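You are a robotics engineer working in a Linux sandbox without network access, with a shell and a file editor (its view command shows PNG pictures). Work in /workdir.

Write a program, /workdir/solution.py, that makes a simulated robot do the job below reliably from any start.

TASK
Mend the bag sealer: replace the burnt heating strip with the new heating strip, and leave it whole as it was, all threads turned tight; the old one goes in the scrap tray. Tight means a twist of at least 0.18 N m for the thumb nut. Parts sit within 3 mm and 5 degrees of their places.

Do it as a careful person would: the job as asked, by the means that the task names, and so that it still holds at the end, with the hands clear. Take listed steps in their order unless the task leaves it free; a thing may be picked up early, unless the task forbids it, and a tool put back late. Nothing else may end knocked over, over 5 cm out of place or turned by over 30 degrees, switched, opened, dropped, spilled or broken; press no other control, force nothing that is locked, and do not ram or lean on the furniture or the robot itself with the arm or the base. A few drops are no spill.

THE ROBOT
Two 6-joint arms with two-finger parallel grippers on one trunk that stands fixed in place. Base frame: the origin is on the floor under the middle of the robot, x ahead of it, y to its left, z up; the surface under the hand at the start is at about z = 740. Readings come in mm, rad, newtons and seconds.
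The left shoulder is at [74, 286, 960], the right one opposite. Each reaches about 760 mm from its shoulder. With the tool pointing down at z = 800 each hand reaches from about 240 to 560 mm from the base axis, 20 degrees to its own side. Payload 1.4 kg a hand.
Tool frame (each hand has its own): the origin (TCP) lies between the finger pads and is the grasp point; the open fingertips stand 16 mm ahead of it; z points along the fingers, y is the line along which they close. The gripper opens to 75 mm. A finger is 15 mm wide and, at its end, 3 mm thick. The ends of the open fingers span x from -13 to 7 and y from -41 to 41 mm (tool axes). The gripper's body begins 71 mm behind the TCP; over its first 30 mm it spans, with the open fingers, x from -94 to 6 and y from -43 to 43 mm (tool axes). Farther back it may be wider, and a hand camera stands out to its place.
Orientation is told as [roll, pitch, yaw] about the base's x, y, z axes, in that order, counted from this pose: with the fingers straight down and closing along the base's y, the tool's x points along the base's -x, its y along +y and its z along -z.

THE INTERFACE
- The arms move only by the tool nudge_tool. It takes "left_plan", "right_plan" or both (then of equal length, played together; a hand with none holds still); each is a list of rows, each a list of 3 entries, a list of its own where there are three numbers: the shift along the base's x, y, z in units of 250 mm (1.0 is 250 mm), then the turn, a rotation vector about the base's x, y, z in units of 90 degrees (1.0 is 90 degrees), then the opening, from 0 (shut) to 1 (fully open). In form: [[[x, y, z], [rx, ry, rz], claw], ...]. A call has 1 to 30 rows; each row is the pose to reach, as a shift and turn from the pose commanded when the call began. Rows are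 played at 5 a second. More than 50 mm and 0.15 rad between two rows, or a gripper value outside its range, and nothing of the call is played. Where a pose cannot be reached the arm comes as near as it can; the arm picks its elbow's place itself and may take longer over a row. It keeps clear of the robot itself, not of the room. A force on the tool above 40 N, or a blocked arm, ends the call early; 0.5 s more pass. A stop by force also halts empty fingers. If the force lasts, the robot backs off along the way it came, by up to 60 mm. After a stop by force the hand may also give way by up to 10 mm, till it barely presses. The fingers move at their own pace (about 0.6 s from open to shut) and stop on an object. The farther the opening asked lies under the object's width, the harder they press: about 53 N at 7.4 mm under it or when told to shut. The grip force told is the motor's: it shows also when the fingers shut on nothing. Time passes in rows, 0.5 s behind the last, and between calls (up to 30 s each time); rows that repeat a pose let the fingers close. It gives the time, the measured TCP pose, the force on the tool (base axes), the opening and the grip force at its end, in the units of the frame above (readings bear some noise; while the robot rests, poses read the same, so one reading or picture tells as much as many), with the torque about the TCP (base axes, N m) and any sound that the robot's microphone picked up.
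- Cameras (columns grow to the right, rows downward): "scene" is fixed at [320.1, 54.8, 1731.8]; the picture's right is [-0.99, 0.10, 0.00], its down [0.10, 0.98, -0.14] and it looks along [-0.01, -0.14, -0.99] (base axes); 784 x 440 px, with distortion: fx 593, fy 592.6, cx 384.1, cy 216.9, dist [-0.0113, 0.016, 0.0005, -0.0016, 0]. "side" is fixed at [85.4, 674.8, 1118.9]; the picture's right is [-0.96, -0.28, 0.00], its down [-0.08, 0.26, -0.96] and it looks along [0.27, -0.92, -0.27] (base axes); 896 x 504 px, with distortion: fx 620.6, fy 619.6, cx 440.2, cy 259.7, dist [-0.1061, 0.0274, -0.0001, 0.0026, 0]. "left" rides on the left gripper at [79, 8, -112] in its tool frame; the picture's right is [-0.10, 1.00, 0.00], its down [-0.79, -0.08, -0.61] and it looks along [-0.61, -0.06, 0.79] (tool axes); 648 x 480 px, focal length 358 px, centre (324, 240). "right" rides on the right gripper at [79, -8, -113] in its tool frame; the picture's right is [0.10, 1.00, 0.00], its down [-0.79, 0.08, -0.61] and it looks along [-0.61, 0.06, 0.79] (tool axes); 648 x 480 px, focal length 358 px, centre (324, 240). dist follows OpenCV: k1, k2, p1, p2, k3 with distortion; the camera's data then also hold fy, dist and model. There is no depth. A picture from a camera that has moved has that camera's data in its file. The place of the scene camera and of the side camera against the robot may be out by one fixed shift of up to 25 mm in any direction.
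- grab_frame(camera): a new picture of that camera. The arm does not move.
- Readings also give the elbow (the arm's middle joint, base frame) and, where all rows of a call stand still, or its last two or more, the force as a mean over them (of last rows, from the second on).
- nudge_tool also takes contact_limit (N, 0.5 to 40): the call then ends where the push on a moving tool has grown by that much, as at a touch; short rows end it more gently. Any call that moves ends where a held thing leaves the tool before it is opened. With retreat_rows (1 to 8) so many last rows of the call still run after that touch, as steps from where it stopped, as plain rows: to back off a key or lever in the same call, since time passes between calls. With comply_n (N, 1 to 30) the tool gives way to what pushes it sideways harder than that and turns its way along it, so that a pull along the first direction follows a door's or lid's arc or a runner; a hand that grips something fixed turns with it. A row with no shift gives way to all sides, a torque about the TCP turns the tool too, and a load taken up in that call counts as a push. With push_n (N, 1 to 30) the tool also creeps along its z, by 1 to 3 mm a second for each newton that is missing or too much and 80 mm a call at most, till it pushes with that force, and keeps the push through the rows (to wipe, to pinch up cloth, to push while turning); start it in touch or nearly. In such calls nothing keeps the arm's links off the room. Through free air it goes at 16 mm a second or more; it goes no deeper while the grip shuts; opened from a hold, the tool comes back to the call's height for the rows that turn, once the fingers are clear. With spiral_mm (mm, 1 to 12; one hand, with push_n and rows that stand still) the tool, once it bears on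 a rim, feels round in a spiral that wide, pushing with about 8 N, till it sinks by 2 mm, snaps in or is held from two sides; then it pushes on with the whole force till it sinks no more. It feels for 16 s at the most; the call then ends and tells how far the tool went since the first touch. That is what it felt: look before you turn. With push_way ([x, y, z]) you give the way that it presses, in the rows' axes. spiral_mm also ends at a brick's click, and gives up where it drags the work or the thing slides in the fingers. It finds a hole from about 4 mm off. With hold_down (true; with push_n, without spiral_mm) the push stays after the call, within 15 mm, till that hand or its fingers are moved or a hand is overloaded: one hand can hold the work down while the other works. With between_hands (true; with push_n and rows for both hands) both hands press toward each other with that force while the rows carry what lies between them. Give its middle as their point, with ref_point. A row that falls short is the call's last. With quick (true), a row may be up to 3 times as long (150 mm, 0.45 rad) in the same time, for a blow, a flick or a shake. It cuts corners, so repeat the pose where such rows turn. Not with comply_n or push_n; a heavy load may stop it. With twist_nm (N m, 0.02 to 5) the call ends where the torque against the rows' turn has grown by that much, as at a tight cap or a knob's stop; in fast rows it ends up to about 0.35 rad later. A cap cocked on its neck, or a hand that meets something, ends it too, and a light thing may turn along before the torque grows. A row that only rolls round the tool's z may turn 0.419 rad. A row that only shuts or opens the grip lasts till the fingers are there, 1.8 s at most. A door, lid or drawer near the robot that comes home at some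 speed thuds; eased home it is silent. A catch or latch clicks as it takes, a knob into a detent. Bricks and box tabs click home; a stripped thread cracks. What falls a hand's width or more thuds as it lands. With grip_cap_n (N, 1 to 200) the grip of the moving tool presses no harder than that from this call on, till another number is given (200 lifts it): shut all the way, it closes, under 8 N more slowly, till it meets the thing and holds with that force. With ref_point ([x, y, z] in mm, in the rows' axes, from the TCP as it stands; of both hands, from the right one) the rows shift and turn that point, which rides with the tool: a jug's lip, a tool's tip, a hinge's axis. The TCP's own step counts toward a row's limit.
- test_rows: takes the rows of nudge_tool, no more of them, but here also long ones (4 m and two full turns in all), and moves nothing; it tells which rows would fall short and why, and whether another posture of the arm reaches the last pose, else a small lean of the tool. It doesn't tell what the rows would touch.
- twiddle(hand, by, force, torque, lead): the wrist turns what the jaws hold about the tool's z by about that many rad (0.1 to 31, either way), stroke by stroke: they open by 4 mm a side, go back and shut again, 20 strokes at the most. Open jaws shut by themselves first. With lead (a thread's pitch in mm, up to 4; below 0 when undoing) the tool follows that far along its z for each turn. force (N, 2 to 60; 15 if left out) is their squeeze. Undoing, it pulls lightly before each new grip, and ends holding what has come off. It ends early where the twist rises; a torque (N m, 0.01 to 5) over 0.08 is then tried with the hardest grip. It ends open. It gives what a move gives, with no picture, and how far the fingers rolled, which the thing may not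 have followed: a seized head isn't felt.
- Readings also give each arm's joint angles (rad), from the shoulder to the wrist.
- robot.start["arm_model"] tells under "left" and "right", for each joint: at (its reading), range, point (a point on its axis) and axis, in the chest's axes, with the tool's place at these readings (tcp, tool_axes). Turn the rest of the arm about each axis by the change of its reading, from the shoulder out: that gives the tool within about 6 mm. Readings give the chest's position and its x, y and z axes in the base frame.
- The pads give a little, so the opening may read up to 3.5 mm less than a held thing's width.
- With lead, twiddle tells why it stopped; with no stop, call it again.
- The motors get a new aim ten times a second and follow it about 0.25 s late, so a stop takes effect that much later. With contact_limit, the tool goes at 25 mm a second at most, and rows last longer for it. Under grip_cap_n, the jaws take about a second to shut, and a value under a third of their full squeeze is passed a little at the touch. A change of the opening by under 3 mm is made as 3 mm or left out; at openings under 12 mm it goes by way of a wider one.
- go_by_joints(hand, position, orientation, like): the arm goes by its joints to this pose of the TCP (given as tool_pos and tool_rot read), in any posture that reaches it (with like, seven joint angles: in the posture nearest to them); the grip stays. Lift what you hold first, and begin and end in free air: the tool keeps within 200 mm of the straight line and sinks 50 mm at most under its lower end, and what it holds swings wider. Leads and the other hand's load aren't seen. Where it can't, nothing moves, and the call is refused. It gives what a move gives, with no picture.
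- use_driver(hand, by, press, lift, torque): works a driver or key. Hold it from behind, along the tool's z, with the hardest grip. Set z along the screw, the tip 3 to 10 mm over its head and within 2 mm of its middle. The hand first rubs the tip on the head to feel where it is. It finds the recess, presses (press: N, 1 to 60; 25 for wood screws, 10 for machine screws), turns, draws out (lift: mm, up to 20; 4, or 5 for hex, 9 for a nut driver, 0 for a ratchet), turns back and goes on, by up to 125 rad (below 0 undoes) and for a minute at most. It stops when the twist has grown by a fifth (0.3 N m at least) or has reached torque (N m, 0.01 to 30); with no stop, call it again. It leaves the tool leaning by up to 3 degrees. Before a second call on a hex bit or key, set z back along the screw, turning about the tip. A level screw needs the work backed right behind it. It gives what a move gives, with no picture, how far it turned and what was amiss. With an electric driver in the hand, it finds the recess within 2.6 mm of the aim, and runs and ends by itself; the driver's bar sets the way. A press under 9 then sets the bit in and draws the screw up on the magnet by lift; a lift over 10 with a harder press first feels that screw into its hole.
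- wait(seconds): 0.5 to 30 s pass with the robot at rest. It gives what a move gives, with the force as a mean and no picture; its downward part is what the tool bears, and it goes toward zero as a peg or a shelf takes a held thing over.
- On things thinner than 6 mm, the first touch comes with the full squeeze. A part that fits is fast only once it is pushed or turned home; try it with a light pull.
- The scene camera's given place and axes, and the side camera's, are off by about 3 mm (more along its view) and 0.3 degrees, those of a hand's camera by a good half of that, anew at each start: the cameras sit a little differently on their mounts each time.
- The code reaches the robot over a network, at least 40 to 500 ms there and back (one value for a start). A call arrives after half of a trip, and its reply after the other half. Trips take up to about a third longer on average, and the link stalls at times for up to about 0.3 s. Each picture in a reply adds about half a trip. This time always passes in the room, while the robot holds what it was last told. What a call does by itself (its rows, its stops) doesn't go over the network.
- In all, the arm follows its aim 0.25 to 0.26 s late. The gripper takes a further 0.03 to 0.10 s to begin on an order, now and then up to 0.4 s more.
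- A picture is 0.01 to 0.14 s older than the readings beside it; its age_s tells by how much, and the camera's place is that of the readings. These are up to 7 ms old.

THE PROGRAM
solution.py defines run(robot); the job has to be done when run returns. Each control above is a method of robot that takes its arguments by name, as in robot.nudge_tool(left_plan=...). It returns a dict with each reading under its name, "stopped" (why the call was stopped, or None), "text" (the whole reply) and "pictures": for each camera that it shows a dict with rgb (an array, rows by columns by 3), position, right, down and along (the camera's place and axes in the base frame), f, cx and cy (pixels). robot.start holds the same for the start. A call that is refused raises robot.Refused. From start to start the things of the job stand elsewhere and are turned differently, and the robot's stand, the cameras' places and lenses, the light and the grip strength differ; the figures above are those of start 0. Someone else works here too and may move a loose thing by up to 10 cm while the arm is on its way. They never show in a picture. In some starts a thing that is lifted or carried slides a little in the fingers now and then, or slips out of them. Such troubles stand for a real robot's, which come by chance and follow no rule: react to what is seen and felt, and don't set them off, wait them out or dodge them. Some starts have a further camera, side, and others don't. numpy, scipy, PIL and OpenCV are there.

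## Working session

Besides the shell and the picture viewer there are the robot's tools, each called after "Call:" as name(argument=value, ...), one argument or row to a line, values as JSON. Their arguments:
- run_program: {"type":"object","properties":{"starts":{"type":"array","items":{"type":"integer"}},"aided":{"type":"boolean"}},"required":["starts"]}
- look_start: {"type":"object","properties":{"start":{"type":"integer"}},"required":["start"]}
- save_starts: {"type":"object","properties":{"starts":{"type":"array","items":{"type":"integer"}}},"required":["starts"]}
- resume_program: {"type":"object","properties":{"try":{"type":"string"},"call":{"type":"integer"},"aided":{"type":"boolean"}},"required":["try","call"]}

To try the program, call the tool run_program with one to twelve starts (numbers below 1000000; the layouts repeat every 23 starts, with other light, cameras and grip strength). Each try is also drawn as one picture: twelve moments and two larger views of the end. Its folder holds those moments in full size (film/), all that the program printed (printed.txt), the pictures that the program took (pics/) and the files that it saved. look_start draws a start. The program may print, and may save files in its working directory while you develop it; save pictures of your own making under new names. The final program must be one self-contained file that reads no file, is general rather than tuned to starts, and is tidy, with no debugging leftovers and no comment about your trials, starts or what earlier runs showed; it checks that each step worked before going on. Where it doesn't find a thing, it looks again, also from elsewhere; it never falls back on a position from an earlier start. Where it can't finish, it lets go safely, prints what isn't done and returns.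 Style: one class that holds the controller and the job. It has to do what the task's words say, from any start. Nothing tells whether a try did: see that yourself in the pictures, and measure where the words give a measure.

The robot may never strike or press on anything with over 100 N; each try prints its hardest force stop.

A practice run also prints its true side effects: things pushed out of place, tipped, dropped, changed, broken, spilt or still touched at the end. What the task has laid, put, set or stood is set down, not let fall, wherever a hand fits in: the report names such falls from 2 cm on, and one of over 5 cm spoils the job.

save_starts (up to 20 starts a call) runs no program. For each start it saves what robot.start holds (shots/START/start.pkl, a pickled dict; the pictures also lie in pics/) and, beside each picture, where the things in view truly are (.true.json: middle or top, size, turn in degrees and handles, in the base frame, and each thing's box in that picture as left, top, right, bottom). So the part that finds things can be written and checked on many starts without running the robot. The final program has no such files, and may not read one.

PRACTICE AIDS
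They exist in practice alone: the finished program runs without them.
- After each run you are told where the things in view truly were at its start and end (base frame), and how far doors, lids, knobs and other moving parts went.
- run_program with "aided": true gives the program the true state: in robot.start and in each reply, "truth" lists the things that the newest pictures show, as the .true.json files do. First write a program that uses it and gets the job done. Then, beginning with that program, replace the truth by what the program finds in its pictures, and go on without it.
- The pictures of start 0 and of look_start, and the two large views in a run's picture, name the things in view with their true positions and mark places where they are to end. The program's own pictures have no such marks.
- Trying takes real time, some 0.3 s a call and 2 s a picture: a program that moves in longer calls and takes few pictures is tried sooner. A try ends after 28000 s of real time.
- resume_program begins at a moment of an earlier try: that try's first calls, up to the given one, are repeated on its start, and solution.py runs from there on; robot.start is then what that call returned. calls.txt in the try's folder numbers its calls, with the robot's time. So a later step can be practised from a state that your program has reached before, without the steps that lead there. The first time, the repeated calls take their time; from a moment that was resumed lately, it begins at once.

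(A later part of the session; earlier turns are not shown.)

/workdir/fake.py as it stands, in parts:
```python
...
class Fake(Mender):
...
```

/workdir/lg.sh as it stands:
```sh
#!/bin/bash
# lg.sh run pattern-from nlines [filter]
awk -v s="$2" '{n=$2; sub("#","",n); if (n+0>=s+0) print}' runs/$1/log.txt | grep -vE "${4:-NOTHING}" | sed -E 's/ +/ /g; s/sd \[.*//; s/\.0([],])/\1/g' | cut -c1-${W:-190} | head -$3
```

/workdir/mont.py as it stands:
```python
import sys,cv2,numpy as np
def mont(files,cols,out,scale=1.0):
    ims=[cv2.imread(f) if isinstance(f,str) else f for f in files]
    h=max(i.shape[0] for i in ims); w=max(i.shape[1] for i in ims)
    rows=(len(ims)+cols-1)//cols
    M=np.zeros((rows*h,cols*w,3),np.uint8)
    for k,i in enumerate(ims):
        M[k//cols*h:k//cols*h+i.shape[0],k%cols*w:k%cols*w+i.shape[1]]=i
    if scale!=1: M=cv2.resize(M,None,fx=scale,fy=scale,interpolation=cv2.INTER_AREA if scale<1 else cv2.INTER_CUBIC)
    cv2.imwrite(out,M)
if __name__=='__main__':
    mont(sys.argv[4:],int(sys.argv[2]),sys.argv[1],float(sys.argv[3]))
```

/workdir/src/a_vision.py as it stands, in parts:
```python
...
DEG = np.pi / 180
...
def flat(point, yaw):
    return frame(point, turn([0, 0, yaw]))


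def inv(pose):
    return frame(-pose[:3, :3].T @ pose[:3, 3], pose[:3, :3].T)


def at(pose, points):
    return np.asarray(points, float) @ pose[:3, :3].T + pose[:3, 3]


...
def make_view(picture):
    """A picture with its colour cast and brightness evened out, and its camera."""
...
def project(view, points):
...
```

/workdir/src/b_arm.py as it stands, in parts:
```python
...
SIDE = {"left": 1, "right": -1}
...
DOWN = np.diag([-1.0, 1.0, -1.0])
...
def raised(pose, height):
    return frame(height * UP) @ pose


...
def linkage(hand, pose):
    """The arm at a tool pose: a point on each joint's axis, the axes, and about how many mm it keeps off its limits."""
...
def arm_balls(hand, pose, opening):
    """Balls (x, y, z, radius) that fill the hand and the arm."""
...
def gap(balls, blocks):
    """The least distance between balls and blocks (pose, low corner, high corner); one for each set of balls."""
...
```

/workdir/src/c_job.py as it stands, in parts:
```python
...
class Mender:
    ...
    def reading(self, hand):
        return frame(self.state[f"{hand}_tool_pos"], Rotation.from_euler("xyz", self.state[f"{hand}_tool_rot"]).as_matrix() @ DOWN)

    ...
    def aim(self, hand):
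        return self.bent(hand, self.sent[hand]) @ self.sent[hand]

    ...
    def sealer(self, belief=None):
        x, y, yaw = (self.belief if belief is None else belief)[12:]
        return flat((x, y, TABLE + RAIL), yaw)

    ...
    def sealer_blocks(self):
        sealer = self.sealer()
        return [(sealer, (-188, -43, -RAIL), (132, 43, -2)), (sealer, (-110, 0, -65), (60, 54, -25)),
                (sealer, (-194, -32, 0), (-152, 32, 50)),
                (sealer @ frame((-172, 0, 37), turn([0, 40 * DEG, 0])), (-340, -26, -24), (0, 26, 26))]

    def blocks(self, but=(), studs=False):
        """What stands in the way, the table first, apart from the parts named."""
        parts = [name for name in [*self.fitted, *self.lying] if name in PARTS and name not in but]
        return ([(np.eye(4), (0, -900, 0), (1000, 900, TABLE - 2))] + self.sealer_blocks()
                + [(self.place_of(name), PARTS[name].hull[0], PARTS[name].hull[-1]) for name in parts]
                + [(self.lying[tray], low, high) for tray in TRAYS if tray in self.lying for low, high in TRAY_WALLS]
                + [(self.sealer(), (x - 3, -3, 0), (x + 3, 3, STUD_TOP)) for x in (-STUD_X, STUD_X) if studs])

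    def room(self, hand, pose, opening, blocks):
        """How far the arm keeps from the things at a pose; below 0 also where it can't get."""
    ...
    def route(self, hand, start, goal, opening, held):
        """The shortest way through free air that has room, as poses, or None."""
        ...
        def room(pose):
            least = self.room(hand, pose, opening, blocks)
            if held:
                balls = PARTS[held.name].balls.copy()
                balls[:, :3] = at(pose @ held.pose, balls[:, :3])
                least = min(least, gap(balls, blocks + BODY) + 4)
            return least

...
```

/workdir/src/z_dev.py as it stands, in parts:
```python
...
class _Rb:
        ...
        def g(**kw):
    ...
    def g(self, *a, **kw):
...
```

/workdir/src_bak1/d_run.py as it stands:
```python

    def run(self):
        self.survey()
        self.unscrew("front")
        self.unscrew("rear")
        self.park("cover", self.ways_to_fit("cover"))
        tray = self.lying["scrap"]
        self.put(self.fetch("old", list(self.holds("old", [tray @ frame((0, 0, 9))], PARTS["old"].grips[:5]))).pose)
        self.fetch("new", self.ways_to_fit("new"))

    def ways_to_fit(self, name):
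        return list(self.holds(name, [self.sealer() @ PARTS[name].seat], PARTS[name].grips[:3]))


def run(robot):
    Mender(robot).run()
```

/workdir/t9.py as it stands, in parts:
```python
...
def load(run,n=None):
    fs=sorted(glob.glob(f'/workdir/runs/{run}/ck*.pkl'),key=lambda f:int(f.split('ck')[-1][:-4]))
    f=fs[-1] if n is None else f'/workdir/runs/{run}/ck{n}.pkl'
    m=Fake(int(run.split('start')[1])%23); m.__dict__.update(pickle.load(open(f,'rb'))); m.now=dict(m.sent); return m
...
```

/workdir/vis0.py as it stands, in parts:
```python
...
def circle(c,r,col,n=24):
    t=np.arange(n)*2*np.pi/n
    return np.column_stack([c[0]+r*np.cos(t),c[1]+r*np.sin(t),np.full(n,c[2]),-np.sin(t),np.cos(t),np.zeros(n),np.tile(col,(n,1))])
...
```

```bash
cd /workdir && grep -h "leant\|struck\|stops so far" runs/021_start*/log.txt | grep -v "\['stops so far: .'\]" | cut -c1-50,190-520 | head; W=200 ./lg.sh 021_start14 153 60 "CHECK|held|locate|shift" | head -50; ls runs/021_start14/film
```

```text
 391.6 #148   nudge r n21 d[-209.5 -280.4  -85.2] to 35 N', 'stops so far: 1', 'stopped in row 21 (right hand): the arm was blocked (forearm on something outside); the commanded pose is now the measured one']
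 399.0 #153 > set_aside
 399.0 #153 > way_to_park cover
 399.0 #153 spot right [ 300. -380. 751.] [ 0. 0. 69.5] cpu 0.93
 399.0 #153 > put
 405.4 #154 nudge r n15 d[ 46.3 -102.1 -208.6] r[ 0.9 -1.3 69.6] -> [284.1, -444.1, 787.7] F[0, -0.2, -1.3] M[-0.06, 0.02, -0.01] w23.4 52N ['stops so far: 1']
 407.4 #156 nudge r n3 d[ -2. 2.8 -15.9] r[-0.1 -0.2 -0.1] -> [281.5, -440.4, 770] F[0.3, 0.5, -0.3] M[-0.04, 0.02, -0.02] w23.4 52N ['stops so far: 1']
 409.2 #157 nudge r n5 d[ 0.3 -0.5 -14.3] r[-0. 0.2 0. ] {'contact_limit': 15} -> [282, -440.9, 757.4] F[-0.8, 0.6, 0.3] M[-0.11, 0.02, -0.01] w23.4 52N ['stops so far: 1']
 410.4 #158 nudge r n2 d[-0.1 0.4 0.9] r[ 0. 0.2 -0.1] -> [282.1, -440.9, 757.4] F[0, -0.7, 1] M[-0.1, -0.01, 0.01] w23.4 52N ['stops so far: 1']
 412.0 #159 nudge r n3 d[ 0. 0. -0.] r[ 0. 0. -0.] -> [282.1, -440.6, 757.4] F[0.7, 1, 0.3] M[0.01, 0.01, 0] w32.4 0N ['stops so far: 1']
 413.6 #160 nudge r n4 d[ 0.1 0.3 28.4] r[-0. -0. 0.] -> [280.3, -437.1, 784.5] F[0.5, 0.3, -0.7] M[0, 0.01, -0.02] w32.4 0N ['stops so far: 1']
 413.6 #160 > find_things
 416.6 #161 nudge r n11 d[-42.1 99.3 208. ] r[ -0.5 1.2 -69.4] -> [239, -338, 992.1] F[-1.2, 0.6, -0.1] M[0.01, 0.02, 0] w32.4 0N ['stops so far: 1']
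 416.6 #164 > fetch old
 416.6 #164 > park old
 416.6 #164 > way_to_park old
 416.6 #164 spot right [450. 25. 749.] [ 0. 0. 60.2] cpu 0.48
 416.6 #164 > approach old
 425.0 #165 nudge r n12 d[ 246.2 179.8 -130.6] r[ 0.5 -0.6 75.4] -> [490, -158.9, 864.2] F[-1.2, 0.4, 0] M[0.06, -0.01, 0.01] w32.4 0N ['stops so far: 1']
 426.9 #167 nudge r n3 d[ -7.4 0.8 -16.2] r[-0.2 0.5 -0.3] -> [478.8, -159.5, 844.3] F[0.1, 0.1, 0.1] M[0.01, -0.02, 0] w25.4 0N ['stops so far: 1']
 428.1 #168 nudge r n2 d[2.1 0.8 2. ] r[ 0.4 -0.8 -0.4] -> [480.5, -158.5, 846.1] F[-1.1, -1.4, -0.3] M[0, -0.03, -0.01] w25.4 0N ['stops so far: 1']
 429.3 #169 nudge r n2 d[0.9 0.2 0.8] r[-0.1 0.2 0.1] -> [482.3, -157.8, 849.6] F[-0.5, 0.3, 0.2] M[0.01, 0.01, 0.03] w25.4 0N ['stops so far: 1']
 431.1 #170 nudge r n5 d[ 0.2 -0.1 -14.7] r[-0.2 0.4 0.2] {'contact_limit': 15} -> [484, -156.6, 838.5] F[-0.3, -1, 0.1] M[0, 0.02, -0.02] w25.4 0N ['stops so far: 1']
 432.4 #171 nudge r n3 d[ 0. 0. -4.5] r[-0. 0. 0.] {'contact_limit': 15} -> [484.3, -156.6, 834.4] F[-0.4, 0.2, 0.6] M[-0.01, 0.02, 0.01] w25.4 0N ['stops so far: 1']
 434.0 #172 nudge r n3 d[-0. 0. -0.] r[ 0. 0. -0.] -> [484.5, -156.9, 833.4] F[-0.5, -0.6, 0.2] M[0.01, -0.01, 0] w12.8 52N ['stops so far: 1']
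 434.0 #172 > lift
 437.4 #173 nudge r n13 d[ 1.7 1.1 46. ] r[-0. -0.1 -0.2] -> [483.1, -156.9, 870.6] F[0.2, -0.6, -1.2] M[-0.04, 0, 0.02] w12.8 52N ['stops so far: 1']
 437.4 #173 > put
 440.3 #174 nudge r n10 d[-65.7 127.5 -87.4] r[ -0.3 -0.4 -14.4] -> [418.6, -27.8, 790.4] F[0.5, -0.8, -0.6] M[-0.02, -0.01, 0.03] w12.8 52N ['stops so far: 1']
 442.3 #176 nudge r n3 d[ -1.4 -1.9 -20.9] r[-0.3 -0.3 -0.7] -> [417.6, -30.6, 769.8] F[-0.4, -0.3, -0.3] M[-0.06, 0, -0.02] w12.8 52N ['stops so far: 1']
 444.1 #177 nudge r n5 d[ -0.3 0.5 -15.2] r[-0.2 0.1 -0.2] {'contact_limit': 15} -> [418.1, -28.7, 757.8] F[0.7, 1, 0.5] M[0.09, -0.02, 0.05] w12.8 52N ['stops so far: 1']
 445.2 #178 nudge r n2 d[-0. -0. -3.3] r[ 0. -0. -0.] {'contact_limit': 15} -> [418, -28.9, 757.4] F[0.8, 0.7, 3] M[0.02, 0.02, 0.01] w12.8 52N ['stops so far: 1']
 446.4 #179 nudge r n2 d[-0. -0. -3.] r[ 0. -0. -0.] {'contact_limit': 15} -> [418, -28.6, 757.5] F[-0.2, -0.8, 3.4] M[0.05, 0.01, 0.02] w12.8 52N ['stops so far: 1']
 447.6 #180 nudge r n2 d[0.9 1.1 9.4] r[-0. 0.1 -0.2] -> [417.3, -27.2, 758.6] F[0.4, 1.4, -0.8] M[0.02, -0.09, 0.07] w12.8 52N ['stops so far: 1']
 449.2 #181 nudge r n3 d[-0. 0. -0.] r[ 0. 0. -0.] -> [413.5, -26.7, 759.2] F[-0.5, -1.1, 0] M[0.01, 0.07, 0.04] w24.8 0N ['stops so far: 1']
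 451.0 #182 nudge r n5 d[-4.5 1.9 29.8] r[-0.4 0.8 0.3] -> [410.6, -27.2, 781.6] F[0.1, 0.6, -0.8] M[0, 0.06, 0] w24.8 0N ['stops so far: 1']
 451.0 #182 > approach old
 454.4 #183 nudge r n13 d[-173.1 -312. 209.6] r[ 0.7 -0.6 -59.5] -> [241.9, -338.3, 993.1] F[1.4, 0.2, -0.7] M[-0.02, 0, -0.02] w24.8 0N ['stops so far: 1']
 458.4 #184 nudge l n16 d[ 182. -428.9 -209.9] r[ 0.8 0.7 37.1] -> [416.9, -29.7, 787.6] F[-0.8, 0.3, 0.3] M[0, 0.01, 0.01] w32.8 0N ['stops so far: 1']
 460.3 #186 nudge l n3 d[ -3.7 -0.8 -14.2] r[ 0.1 -0. -0.8] -> [414.9, -29.9, 774.8] F[-0.1, -0.3, -0.4] M[0, -0.04, 0.04] w24.8 0N ['stops so far: 1']
 461.4 #187 nudge l n2 d[-0.9 -0.3 -0.7] r[ 0.2 0.1 -0.4] -> [413.1, -30.8, 773.1] F[-0.9, 0.2, -0.7] M[-0.01, 0, -0.01] w24.8 0N ['stops so far: 1']
 463.2 #188 nudge l n5 d[ 0. 0.1 -13.9] r[-0.3 0.2 -0.1] {'contact_limit': 15} -> [411.2, -31.5, 763.9] F[0, 0.3, 3.6] M[0.1, -0.34, 0.15] w24.8 0N ['stops so far: 1']
 464.6 #189 nudge l n3 d[-0. 0. -4.6] r[ 0. -0. -0.] {'contact_limit': 15} -> [411.7, -31, 763.7] F[-1.7, 0.6, 3.2] M[0.13, -0.4, 0.19] w24.6 0N ['stops so far: 1']
 465.8 #190 nudge l n2 d[-0. 0. -3.5] r[ 0. -0. -0.] {'contact_limit': 15} -> [411.8, -31.1, 763.4] F[-3.8, 0.4, 5.3] M[0.21, -0.57, 0.23] w24.6 0N ['stops so far: 1']
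 465.8 #190 !! SETBACK approach the fingers don't get around the burnt strip
 465.8 #190 > regroup
 465.8 #190 > regroup
 467.4 #191 nudge l n3 d[-0. 0. 0.] r[0. 0. 0.] -> [408.5, -28.5, 763.7] F[-2.9, 1.7, 6] M[0.16, -0.67, 0.31] w34.2 0N ['stops so far: 1']
 469.3 #192 nudge l n6 d[-4.7 2. 40.5] r[0.6 0.6 0.2] -> [405.4, -28.1, 786.5] F[-0.8, 0.1, 0] M[0, -0.01, -0.01] w34.6 0N ['stops so far: 1']
 469.3 #192 > find_things
 473.4 #193 nudge l n16 d[-174.4 430.1 205.7] r[ -2.1 -1.5 -36.2] -> [231.3, 401, 994.4] F[-0.3, 1, -0.8] M[0, 0.01, 0.01] w34.6 0N ['stops so far: 1']
00_0s.png
01_34s.png
02_84s.png
03_141s.png
04_226s.png
05_355s.png
06_500s.png
07_592s.png
08_675s.png
09_717s.png
10_802s.png
11_886s.png
```

View /workdir/runs/021_start14/film.png

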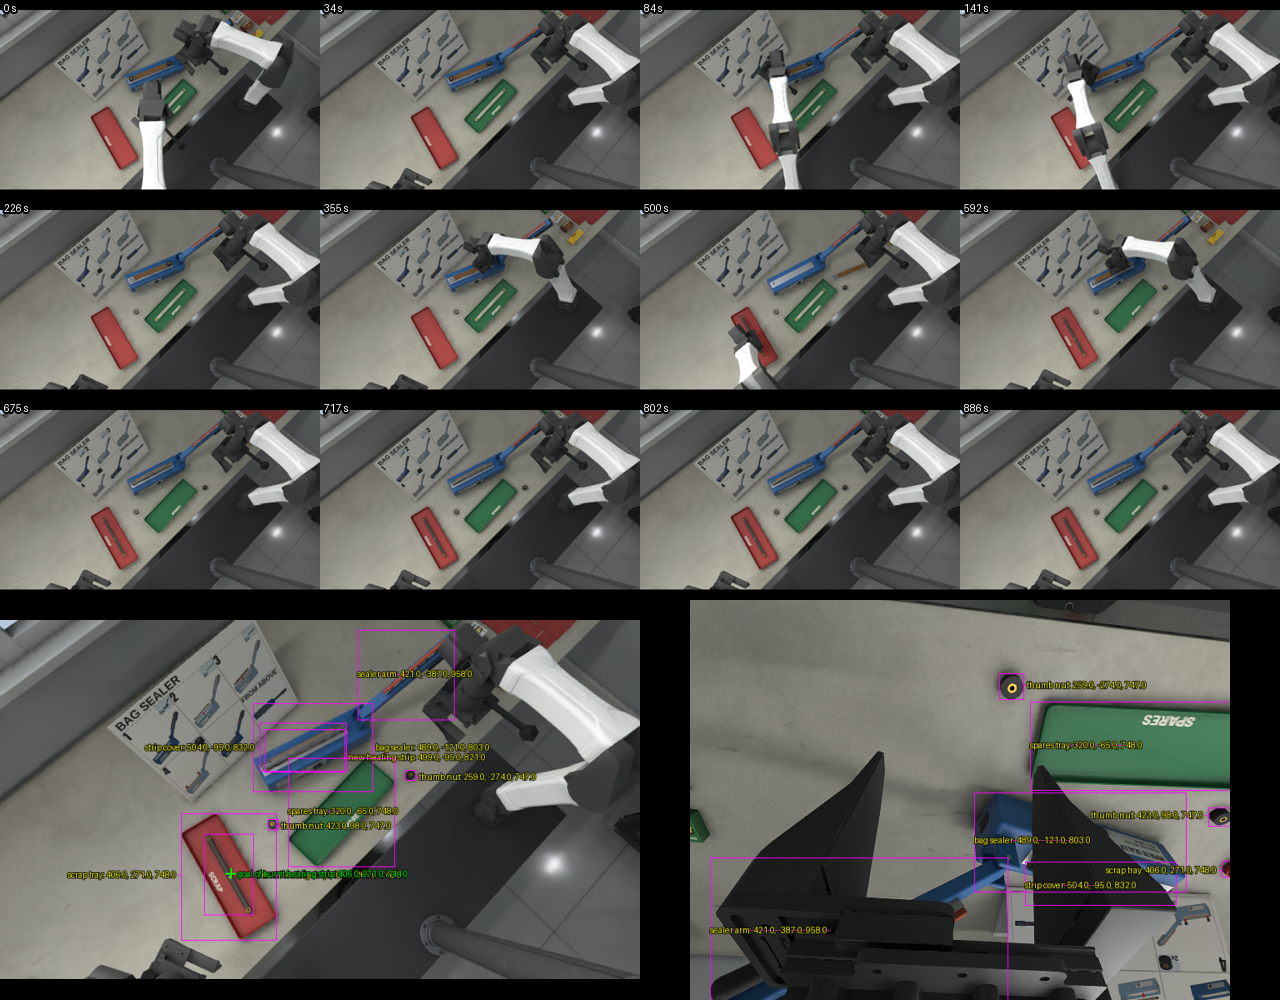

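```bash
cd /workdir && ls runs/021_start14/ck*; cat > t13.py <<'E'
import sys; from fake import *
def pp(T): return '%s %s' % (T[:3, 3].round(0), (Rotation.from_matrix(T[:3, :3]@DOWN).as_euler('xyz') / DEG).round(0))
m=Fake(14); d=pickle.load(open('runs/021_start14/ck147.pkl','rb')); m.__dict__.update(d); m.now=dict(m.sent)
print(pp(m.sealer()))
goal=raised(flat((300,-380,751),69.3*DEG)@inv(m.held.pose),28)
P=m.route('right',m.aim('right'),goal,24,m.held); B=m.blocks(['cover'],True)
for p in P:
    b=arm_balls('right',p,24); g=[gap(x[None],m.sealer_blocks()) for x in b]
    print(pp(p),'room %.0f ease %.0f'%(m.room('right',p,24,B),linkage('right',p)[2]),np.argmin(g),round(min(g)), np.round(g[-6:]))
E
python t13.py; grep -n "^14[6-9] " runs/021_start14/calls.txt; grep "#148" runs/021_start14/log.txt | head -1 | cut -c1-600
```

```text
runs/021_start14/ck141.pkl
runs/021_start14/ck147.pkl
runs/021_start14/ck160.pkl
runs/021_start14/ck164.pkl
runs/021_start14/ck173.pkl
runs/021_start14/ck182.pkl
runs/021_start14/ck196.pkl
runs/021_start14/ck206.pkl
runs/021_start14/ck214.pkl
runs/021_start14/ck222.pkl
runs/021_start14/ck23.pkl
runs/021_start14/ck239.pkl
runs/021_start14/ck248.pkl
runs/021_start14/ck275.pkl
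runs/021_start14/ck91.pkl
[ 515. -100.  817.] [-180.    0. -111.]
[ 491. -163.  898.] [ 0.  1. 70.] room 56 ease 8 10 68 [189. 165. 246. 216. 194. 184.]
[ 461. -161.  906.] [ 0.  1. 63.] room 60 ease 25 10 74 [190. 168. 247. 223. 207. 203.]
[ 431. -158.  914.] [ 0.  0. 56.] room 71 ease 35 10 71 [191. 173. 248. 229. 219. 220.]
[ 401. -156.  922.] [-0.  0. 49.] room 79 ease 42 10 79 [194. 180. 250. 236. 231. 234.]
[ 371. -154.  930.] [-0.  0. 42.] room 98 ease 46 10 98 [199. 188. 254. 244. 242. 248.]
[ 342. -151.  938.] [-0.  0. 35.] room 122 ease 49 10 122 [206. 199. 260. 252. 253. 261.]
[ 312. -149.  946.] [ 0.  0. 29.] room 147 ease 49 12 147 [215. 210. 267. 262. 264. 273.]
[ 308. -182.  941.] [-0.  0. 33.] room 127 ease 56 15 127 [193. 193. 244. 244. 253. 268.]
[ 304. -214.  935.] [-0.  0. 38.] room 106 ease 63 15 106 [170. 176. 220. 227. 243. 265.]
[ 300. -247.  930.] [-0.  0. 42.] room 88 ease 68 15 88 [148. 161. 197. 211. 233. 263.]
[ 296. -279.  925.] [-0.  0. 47.] room 74 ease 73 16 74 [126. 147. 174. 195. 225. 261.]
[ 292. -312.  919.] [-0.  0. 51.] room 60 ease 78 16 60 [104. 135. 151. 180. 217. 260.]
[ 288. -344.  914.] [-0.  0. 56.] room 47 ease 82 19 47 [ 84. 123. 128. 165. 210. 259.]
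[ 284. -377.  909.] [-0.  0. 60.] room 35 ease 86 19 35 [ 65. 113. 106. 151. 202. 256.]
[ 280. -409.  903.] [-0.  0. 65.] room 30 ease 91 19 30 [ 49. 104.  84. 136. 193. 251.]
[ 277. -442.  898.] [-0.  0. 69.] room 28 ease 70 19 28 [ 37.  97.  64. 122. 182. 244.]
[ 277. -442.  870.] [-0.  0. 69.] room 28 ease 70 19 28 [ 36.  96.  50. 111. 172. 233.]
[ 277. -442.  842.] [-0.  0. 69.] room 32 ease 70 19 32 [ 36.  96.  41. 100. 160. 219.]
[ 277. -442.  814.] [-0.  0. 69.] room 36 ease 70 23 36 [ 36.  96.  36.  90. 146. 203.]
[ 277. -442.  786.] [-0.  0. 69.] room 33 ease 70 25 36 [ 39.  97.  36.  80. 130. 183.]
[ 277. -442.  786.] [-0.  0. 69.] room 33 ease 70 25 36 [ 39.  97.  36.  80. 130. 183.]
146:146 383.3 s nudge_tool
147:147 386.5 s nudge_tool
148:148 391.6 s nudge_tool
149:149 393.9 s nudge_tool
 391.6 #148   nudge r n21 d[-209.5 -280.4  -85.2] r[ 0.7 -1.2 -0.4]  -> [340.5, -461.8, 870.4] F[-0.1, 0.7, 0.3] M[-0.04, -0.02, -0.02] w23.4 52N ['the right forearm leant on something, up to 35 N', 'stops so far: 1', 'stopped in row 21 (right hand): the arm was blocked (forearm on something outside); the commanded pose is now the measured one']
```

```bash
cd /workdir && cat > t14.py <<'E'
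import sys; from fake import *
import cv2
ims=[]
for s in range(23):
    m=Fake(s); st=m.robot.start
    if 'side' not in st['pictures'] : continue
    v=make_view(st['pictures']['side']); im=np.array(st['pictures']['side']['rgb'])[...,::-1].copy()
    im=np.clip((im/255.)**0.6*255,0,255).astype('u1')
    for h in SIDE:
        for b in arm_balls(h,m.reading(h),75)[-9:]:
            p=project(v,b[:3]); r=b[3]*v.focal[0]/at(inv(v.pose),b[:3])[2]; cv2.circle(im,tuple(p.astype(int)),int(r),(0,255,0) if h=='left' else (0,200,255),1)
    ims.append(im); print(s,end=' ')
from mont import mont
mont(ims[:4],2,'v/a.png',0.9)
E
python t14.py
```

```text
0 1 2 3 4 5 6 7 8 9 10 11 12 13 14 15 16 17 18 19 20 21 22 
```

View /workdir/v/a.png

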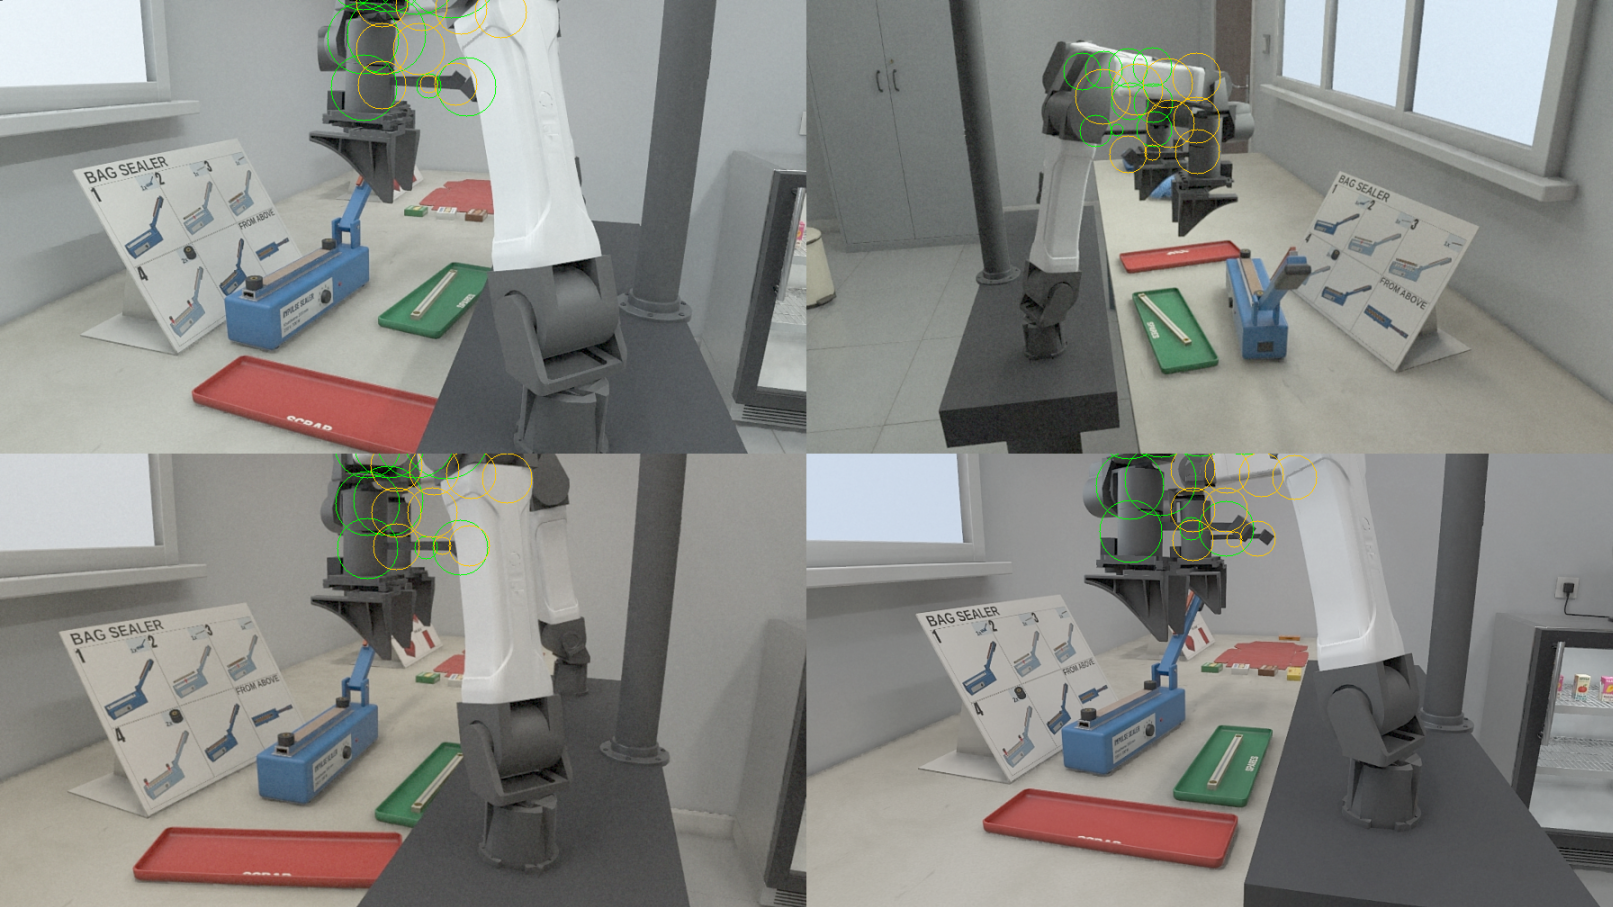

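```bash
cd /workdir && ls && wc -l src/*.py
```

```text
__pycache__
a_vision_old.py
build.sh
calib.py
crop.py
dev.py
dims.py
e1.py
e2.py
e3.py
e4.py
e5.py
e6.py
e7.py
e8.py
e_1.py
e_2.py
e_3.py
e_4.py
e_5.py
ed.py
fake.py
fakeall.sh
fit0.py
kin.py
lg.sh
lib0.py
mont.py
pics
res.sh
runs
shots
solution.py
src
src_bak1
start0
summ.py
t1.pkl
t1.py
t10.py
t11.py
t12.py
t13.py
t14.py
t2.pkl
t2.py
t3.py
t3b.py
t4.py
t5.py
t6.py
t7.py
t8.py
t9.py
v
vis0.py
x1.py
x2.txt
x3.txt
x4.txt
  401 src/a_vision.py
   86 src/b_arm.py
  810 src/c_job.py
   82 src/d_run.py
   73 src/z_dev.py
 1452 total
```

```bash
cd /workdir && cat src/b_arm.py && cat src/d_run.py && cat src/z_dev.py
```

```text
# ---------------------------------------------------------------- the arms

SIDE = {"left": 1, "right": -1}
TIP = np.array([2.0, 0.0, 16.0])          # the middle between the fingertips, in the tool frame
DOWN = np.diag([-1.0, 1.0, -1.0])
BODY = [(np.eye(4), (-200, -600, 600), (160, 600, 839))] + [
    (frame((60, 300 * side, 0)), (-50, -55, 0), (62, 55, 1020)) for side in (1, -1)]


def hand_pose(tip, yaw, lean=0.0, tilt=0.0):
    """The tool with its fingertips at a point; they lean away from the camera and tilt sideways (degrees)."""
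    axes = turn([0, 0, yaw]) @ turn([tilt * DEG, 0, 0]) @ turn([0, -lean * DEG, 0]) @ DOWN
    return frame(tip, axes) @ frame(-TIP)


def raised(pose, height):
    return frame(height * UP) @ pose


def step_to(start, goal):
    """The shift and the turn, along and about the base's axes, from one pose to another."""
    return np.r_[goal[:3, 3] - start[:3, 3], turn_of(goal[:3, :3] @ start[:3, :3].T)]


def stepped(pose, step):
    return frame(pose[:3, 3] + step[:3], turn(step[3:]) @ pose[:3, :3])


def between(start, goal, pace=35.0):
    """Poses on the straight way from one pose to another."""
    step = step_to(start, goal)
    count = max(1, int(np.ceil(max(np.linalg.norm(step[:3]) / pace, np.linalg.norm(step[3:]) / 0.13))))
    return [stepped(start, step * i / count) for i in range(1, count + 1)]


def linkage(hand, pose):
    """The arm at a tool pose: a point on each joint's axis, the axes, and about how many mm it keeps off its limits."""
    x, z = pose[:3, 0], pose[:3, 2]
    base, wrist = np.array([60.0, 300 * SIDE[hand], 960]), at(pose, (-43.8, 0, -166.4))
    out, across, _ = turn([0, 0, np.arctan2(*(wrist - base)[1::-1])]).T
    pitch = np.arctan2(z @ out, z[2]) % (2 * np.pi)
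    shoulder, crook = base + 20 * out, wrist - 74 * (np.sin(pitch) * out + np.cos(pitch) * UP)
    stretch = np.linalg.norm(crook - shoulder)
    knee = np.arccos(np.clip((stretch ** 2 - 264 ** 2 - 252.2 ** 2) / (2 * 264 * 252.2), -1, 1))
    upper = (np.arctan2((crook - shoulder) @ out, crook[2] - 960)
             - np.arctan2(252.2 * np.sin(knee), 264 + 252.2 * np.cos(knee)))
    elbow = shoulder + 264 * (np.sin(upper) * out + np.cos(upper) * UP)
    sway = np.cos(pitch) * out - np.sin(pitch) * UP
    roll = np.arctan2(-sway @ pose[:3, 1], sway @ x)
    ease = min(503 - stretch, 200 * (2.7 - knee), 200 * (1.46 - abs(pitch - upper - knee - 0.24)), 200 * (1.97 - abs(roll)))
    return np.array([base, shoulder, elbow, crook, wrist, wrist]), np.array([UP, across, across, across, sway, z]), ease


def bend(hand, pose, offsets):
    """What takes a pose as the motors read it to the true one, when the joints are off by these angles."""
    points, axes, _ = linkage(hand, pose)
    whole = np.eye(4)
    for point, axis, angle in zip(points, axes, offsets):
        swing = turn(axis * angle)
        whole = whole @ frame(point - swing @ point, swing)
    return whole


def arm_balls(hand, pose, opening):
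    """Balls (x, y, z, radius) that fill the hand and the arm."""
    finger = np.array([(2, -2, 10, 5), (0, 4, -12, 9), (-25, 2, -14, 7), (0, 12, -32, 11), (-48, 5, -32, 9),
                       (0, 21, -52, 13), (-45, 14, -55, 13), (-84, 6, -55, 12)], float) + (0, opening / 2, 0, 0)
    half = np.vstack([finger, (0, 31, -80, 18), (-84, 31, -80, 18)])
    balls = np.vstack([half, half * (1, -1, 1, 1), (79, 0, -112, 34), (35, 0, -112, 15), (-44, 0, -110, 40)])
    balls[:, :3] = at(pose, balls[:, :3])
    (_, _, elbow, crook, wrist, _), axes, _ = linkage(hand, pose)
    links = [wrist, wrist + 60 * axes[4]] + [crook + (elbow - crook) * k for k in (0, 0.25, 0.5, 0.75)]
    return np.vstack([balls, np.column_stack([links, np.full(len(links), 42.0)])])


def gap(balls, blocks):
    """The least distance between balls and blocks (pose, low corner, high corner); one for each set of balls."""
    least = np.inf
    for pose, low, high in blocks:
        local = at(inv(pose), balls[..., :3])
        out = np.maximum(low - local, local - high)
        apart = np.linalg.norm(np.maximum(out, 0), axis=-1) + np.minimum(out.max(-1), 0) - balls[..., 3]
        least = np.minimum(least, apart.min(-1))
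    return least

    # ------------------------------------------------------------ the whole job

    def scrap(self):
        """Lay the burnt strip in the scrap tray."""
        self.put(self.fetch("old", self.ways_to_goal("old")).pose, "scrap")

    def is_scrapped(self):
        return "old" in self.lying and np.all(abs(at(inv(self.lying["scrap"]) @ self.lying["old"], PARTS["old"].hull)[:, :2]) < (162, 57))

    def steps_left(self):
        """What is still to do, in order, as (description, action)."""
        steps = [] if self.surveyed else [("find the things", self.survey)]
        if "old" in self.fitted:
            if "new" in self.lying and not self.way_to_take("new", self.ways_to_goal("new")):
                steps.append(("lay the new strip ready", lambda: self.park("new", self.ways_to_goal("new"))))
            steps += [(f"take the {name} nut off", partial(self.unscrew, name)) for name in NUTS if name in self.fitted]
            if "cover" in self.fitted:
                steps.append(("take the cover off", lambda: self.park("cover", self.ways_to_goal("cover"))))
        if not self.is_scrapped():
            steps.append(("lay the burnt strip in the scrap tray", self.scrap))
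        steps += [(f"fit the {PARTS[name].title}", partial(self.install, name))
                  for name in ("new", "cover") if name not in self.fitted or "old" in self.fitted]
        return steps + [(f"screw the {name} nut on", partial(self.screw_on, name)) for name in NUTS if name not in self.tight]

    def clear_hands(self):
        """Raise the hands out of the work; one that holds no loose part opens first."""
        for hand in SIDE:
            if at(self.tool(hand), TIP)[2] > TABLE + RAIL + 60:
                continue
            if self.held and self.held.hand == hand:
                self.go(hand, raised(self.tool(hand), HOVER), step=4.0)
            else:
                self.set_fingers(hand, max(self.opening[hand], self.state[f"{hand}_grip_width"] + 10))
                self.go(hand, raised(self.tool(hand), HOVER), step=10.0)

    def set_aside(self):
        """Put the held part down on a free spot."""
        held = self.held
        take = SimpleNamespace(hand=held.hand, grip=inv(held.pose), pose=self.tool(held.hand) @ held.pose)
        self.put(self.way_to_park(held.name, [take])[1])

    def regroup(self):
        """After a setback, free the hands and find the things anew."""
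        self.clear_hands()
        if self.held:
            self.look_over()
            self.set_aside()
        if self.surveyed:
            self.find_things()

    def run(self):
        """Work through the steps; after a setback regroup, and go on from the state that is found."""
        trouble = None
        for _ in range(50):
            try:
                if trouble:
                    self.regroup()
                if self.steps_left():
                    self.steps_left()[0][1]()
                trouble, self.tries = None, 0
                if not self.steps_left():
                    self.find_things()
                    if not self.steps_left():
                        print("The sealer is mended.")
                        return
            except Setback as setback:
                trouble, self.tries = setback, self.tries + 1
                print(f"Setback: {setback}.")
                if self.tries > 7:
                    break
        self.give_up()

    def give_up(self):
        for action in (self.clear_hands, lambda: self.held and self.set_aside(), self.go_home):
            with suppress(Setback):
                action()
        print("Not done: " + "; ".join(description for description, _ in self.steps_left()) + ".")


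def run(robot):
    Mender(robot).run()


# ================= DEV ONLY =================
import pickle as _pk, time as _tm, functools as _ft, os as _os, traceback as _tb
_log = open('log.txt', 'w'); _n = [0]; _M = [None]
np.set_printoptions(suppress=True, linewidth=200)
def L(*a):
    m = _M[0]
    print('%6.1f #%d' % (m.state['time'] if m else 0, _n[0]), *[np.round(x, 2) if isinstance(x, (np.ndarray, float, np.floating)) else x for x in a], file=_log, flush=True)
def pp(T): return '%s %s' % (T[:3, 3].round(1), (Rotation.from_matrix(T[:3, :3]).as_euler('xyz') / DEG).round(1))
def tw(T): return (twist(T) / (1, 1, 1, DEG, DEG, DEG)).round(2)
class _Rb:
    def __init__(s, r): s._r = r; s.start = r.start; s.Refused = r.Refused; s.truth = None
    def __getattr__(s, k):
        f = getattr(s._r, k)
        def g(**kw):
            _n[0] += 1; o = f(**kw)
            if o.get('truth'): s.truth = o['truth']
            if 'time' in o and k != 'grab_frame':
                h = 'left' if 'left_plan' in kw or kw.get('hand') == 'left' else 'right'
                ex = [l[:200] for l in o['text'].split('\n') if not l.startswith(('left_', 'right_', 'chest', 'time', 'left joints', 'right joints'))]
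                rows = kw.get(h + '_plan', [[[0] * 3, [0] * 3, 0]])
                print('%6.1f #%d   %s %s n%d d%s r%s %s -> %s F%s M%s w%.1f %.0fN %s' % (o['time'], _n[0], k[:5], h[0], len(rows), (np.array(rows[-1][0]) * 250).round(1), (np.array(rows[-1][1]) * 90).round(1),
                      {a: b for a, b in kw.items() if 'plan' not in a} or '', o[h + '_tool_pos'], o[h + '_force'], o[h + '_moment'], o[h + '_grip_width'], o[h + '_finger_force'], ex or ''), file=_log, flush=True)
            return o
        return g
_locate = locate; _k = [0]
def locate(view, model, guess, spread, about=(0, 0, 0), span=0, swing=0):
    f = _locate(view, model, guess, spread, about, span, swing); _k[0] += 1
    L('  locate', _k[0], model.__qualname__.split('.')[0], 'span', span, 'share', f.share, 'chg', f.change / (1, 1, 1, DEG, DEG, DEG), 'sd', np.sqrt(np.diag(f.doubt)) / (1, 1, 1, DEG, DEG, DEG))
    im = np.clip(view.rgb[..., ::-1] * 1.1, 0, 255).astype('u1'); im[view.blind > 0, 2] = np.maximum(im[view.blind > 0, 2], 70)
    for p, g, s in zip(f.pixels, f.good, f.shown):
        if s: cv2.circle(im, (int(p[0] * 16), int(p[1] * 16)), 8, (0, 255, 0) if g else (0, 0, 255), -1, cv2.LINE_AA, 4)
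    cv2.imwrite('fit%03d.jpg' % _k[0], im)
    return f
def _wrap(name):
    f = getattr(Mender, name)
    @_ft.wraps(f)
    def g(self, *a, **kw):
        if not name.startswith('see'): L('>', name, *[x for x in a if isinstance(x, str)])
        t = _tm.process_time()
        try: r = f(self, *a, **kw)
        except Setback as e:
            if not hasattr(e, 'seen'): L('!! SETBACK', name, e); e.seen = 1
            raise
        if name == 'see_sealer' and 0: L('   belief', self.belief[:12] / DEG, self.belief[12:] / (1, 1, DEG), 'resid', tw(inv(self.sealer()) @ r))
        if name == 'see_held': L('   held', pp(self.held.pose))
        if name == 'plan_turning': L('   plan', r.hand, 'lean', np.arccos(-r.grip[2, 2]) / DEG, r.low / DEG, r.high / DEG)
        if name == 'way_to_park': L('   spot', r[0].hand, pp(r[1]), 'cpu', _tm.process_time() - t)
        if name == 'find_things': L('   shift', self.shift, 'mount', self.mount['left'], self.mount['right'], {k: pp(v) for k, v in self.lying.items()})
        if name in _CK:
            self._t = self.state['time']; _pk.dump({k: v for k, v in vars(self).items() if k not in ('robot', 'state')}, open('ck%d.pkl' % _n[0], 'wb')); L('CHECKPOINT', name, _n[0])
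        return r
    setattr(Mender, name, g)
_CK = ('survey', 'unscrew', 'put', 'install', 'screw_on', 'lift', 'start_nut', 'regroup')
for _x in _CK + ('see_sealer', 'see_held', 'plan_turning', 'way_to_park', 'approach', 'park', 'fetch', 'regroup', 'takes_twist', 'onto_stud', 'check_seat', 'find_things', 'set_aside'):
    if hasattr(Mender, _x): _wrap(_x)
_RESUME = None; _TODO = None
def run(robot):
    r = _Rb(robot)
    if _RESUME:
        import glob
        def dist(f):
            d = _pk.load(open(f, 'rb'))
            return sum(np.linalg.norm(d['sent'][h][:3, 3] - robot.start[h + '_tool_pos']) for h in SIDE) + (abs(d['_t'] - robot.start['time']) * 10 if '_t' in d else 0)
        f = min([f for pat in _RESUME for f in glob.glob('/workdir/runs/' + pat + '.pkl')], key=dist); print('resume', f[14:], round(dist(f), 1))
        m = Mender.__new__(Mender); m.__dict__.update(_pk.load(open(f, 'rb'))); m.robot, m.state = r, robot.start; _n[0] = int(f.split('ck')[-1][:-4])
    else: m = Mender(r)
    _M[0] = m
    try: (_TODO or Mender.run)(m)
    except Exception as e:
        _tb.print_exc(file=_log); _log.flush(); print('EXC', repr(e)[:300])
    print('cpu %.0f' % _tm.process_time())
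```

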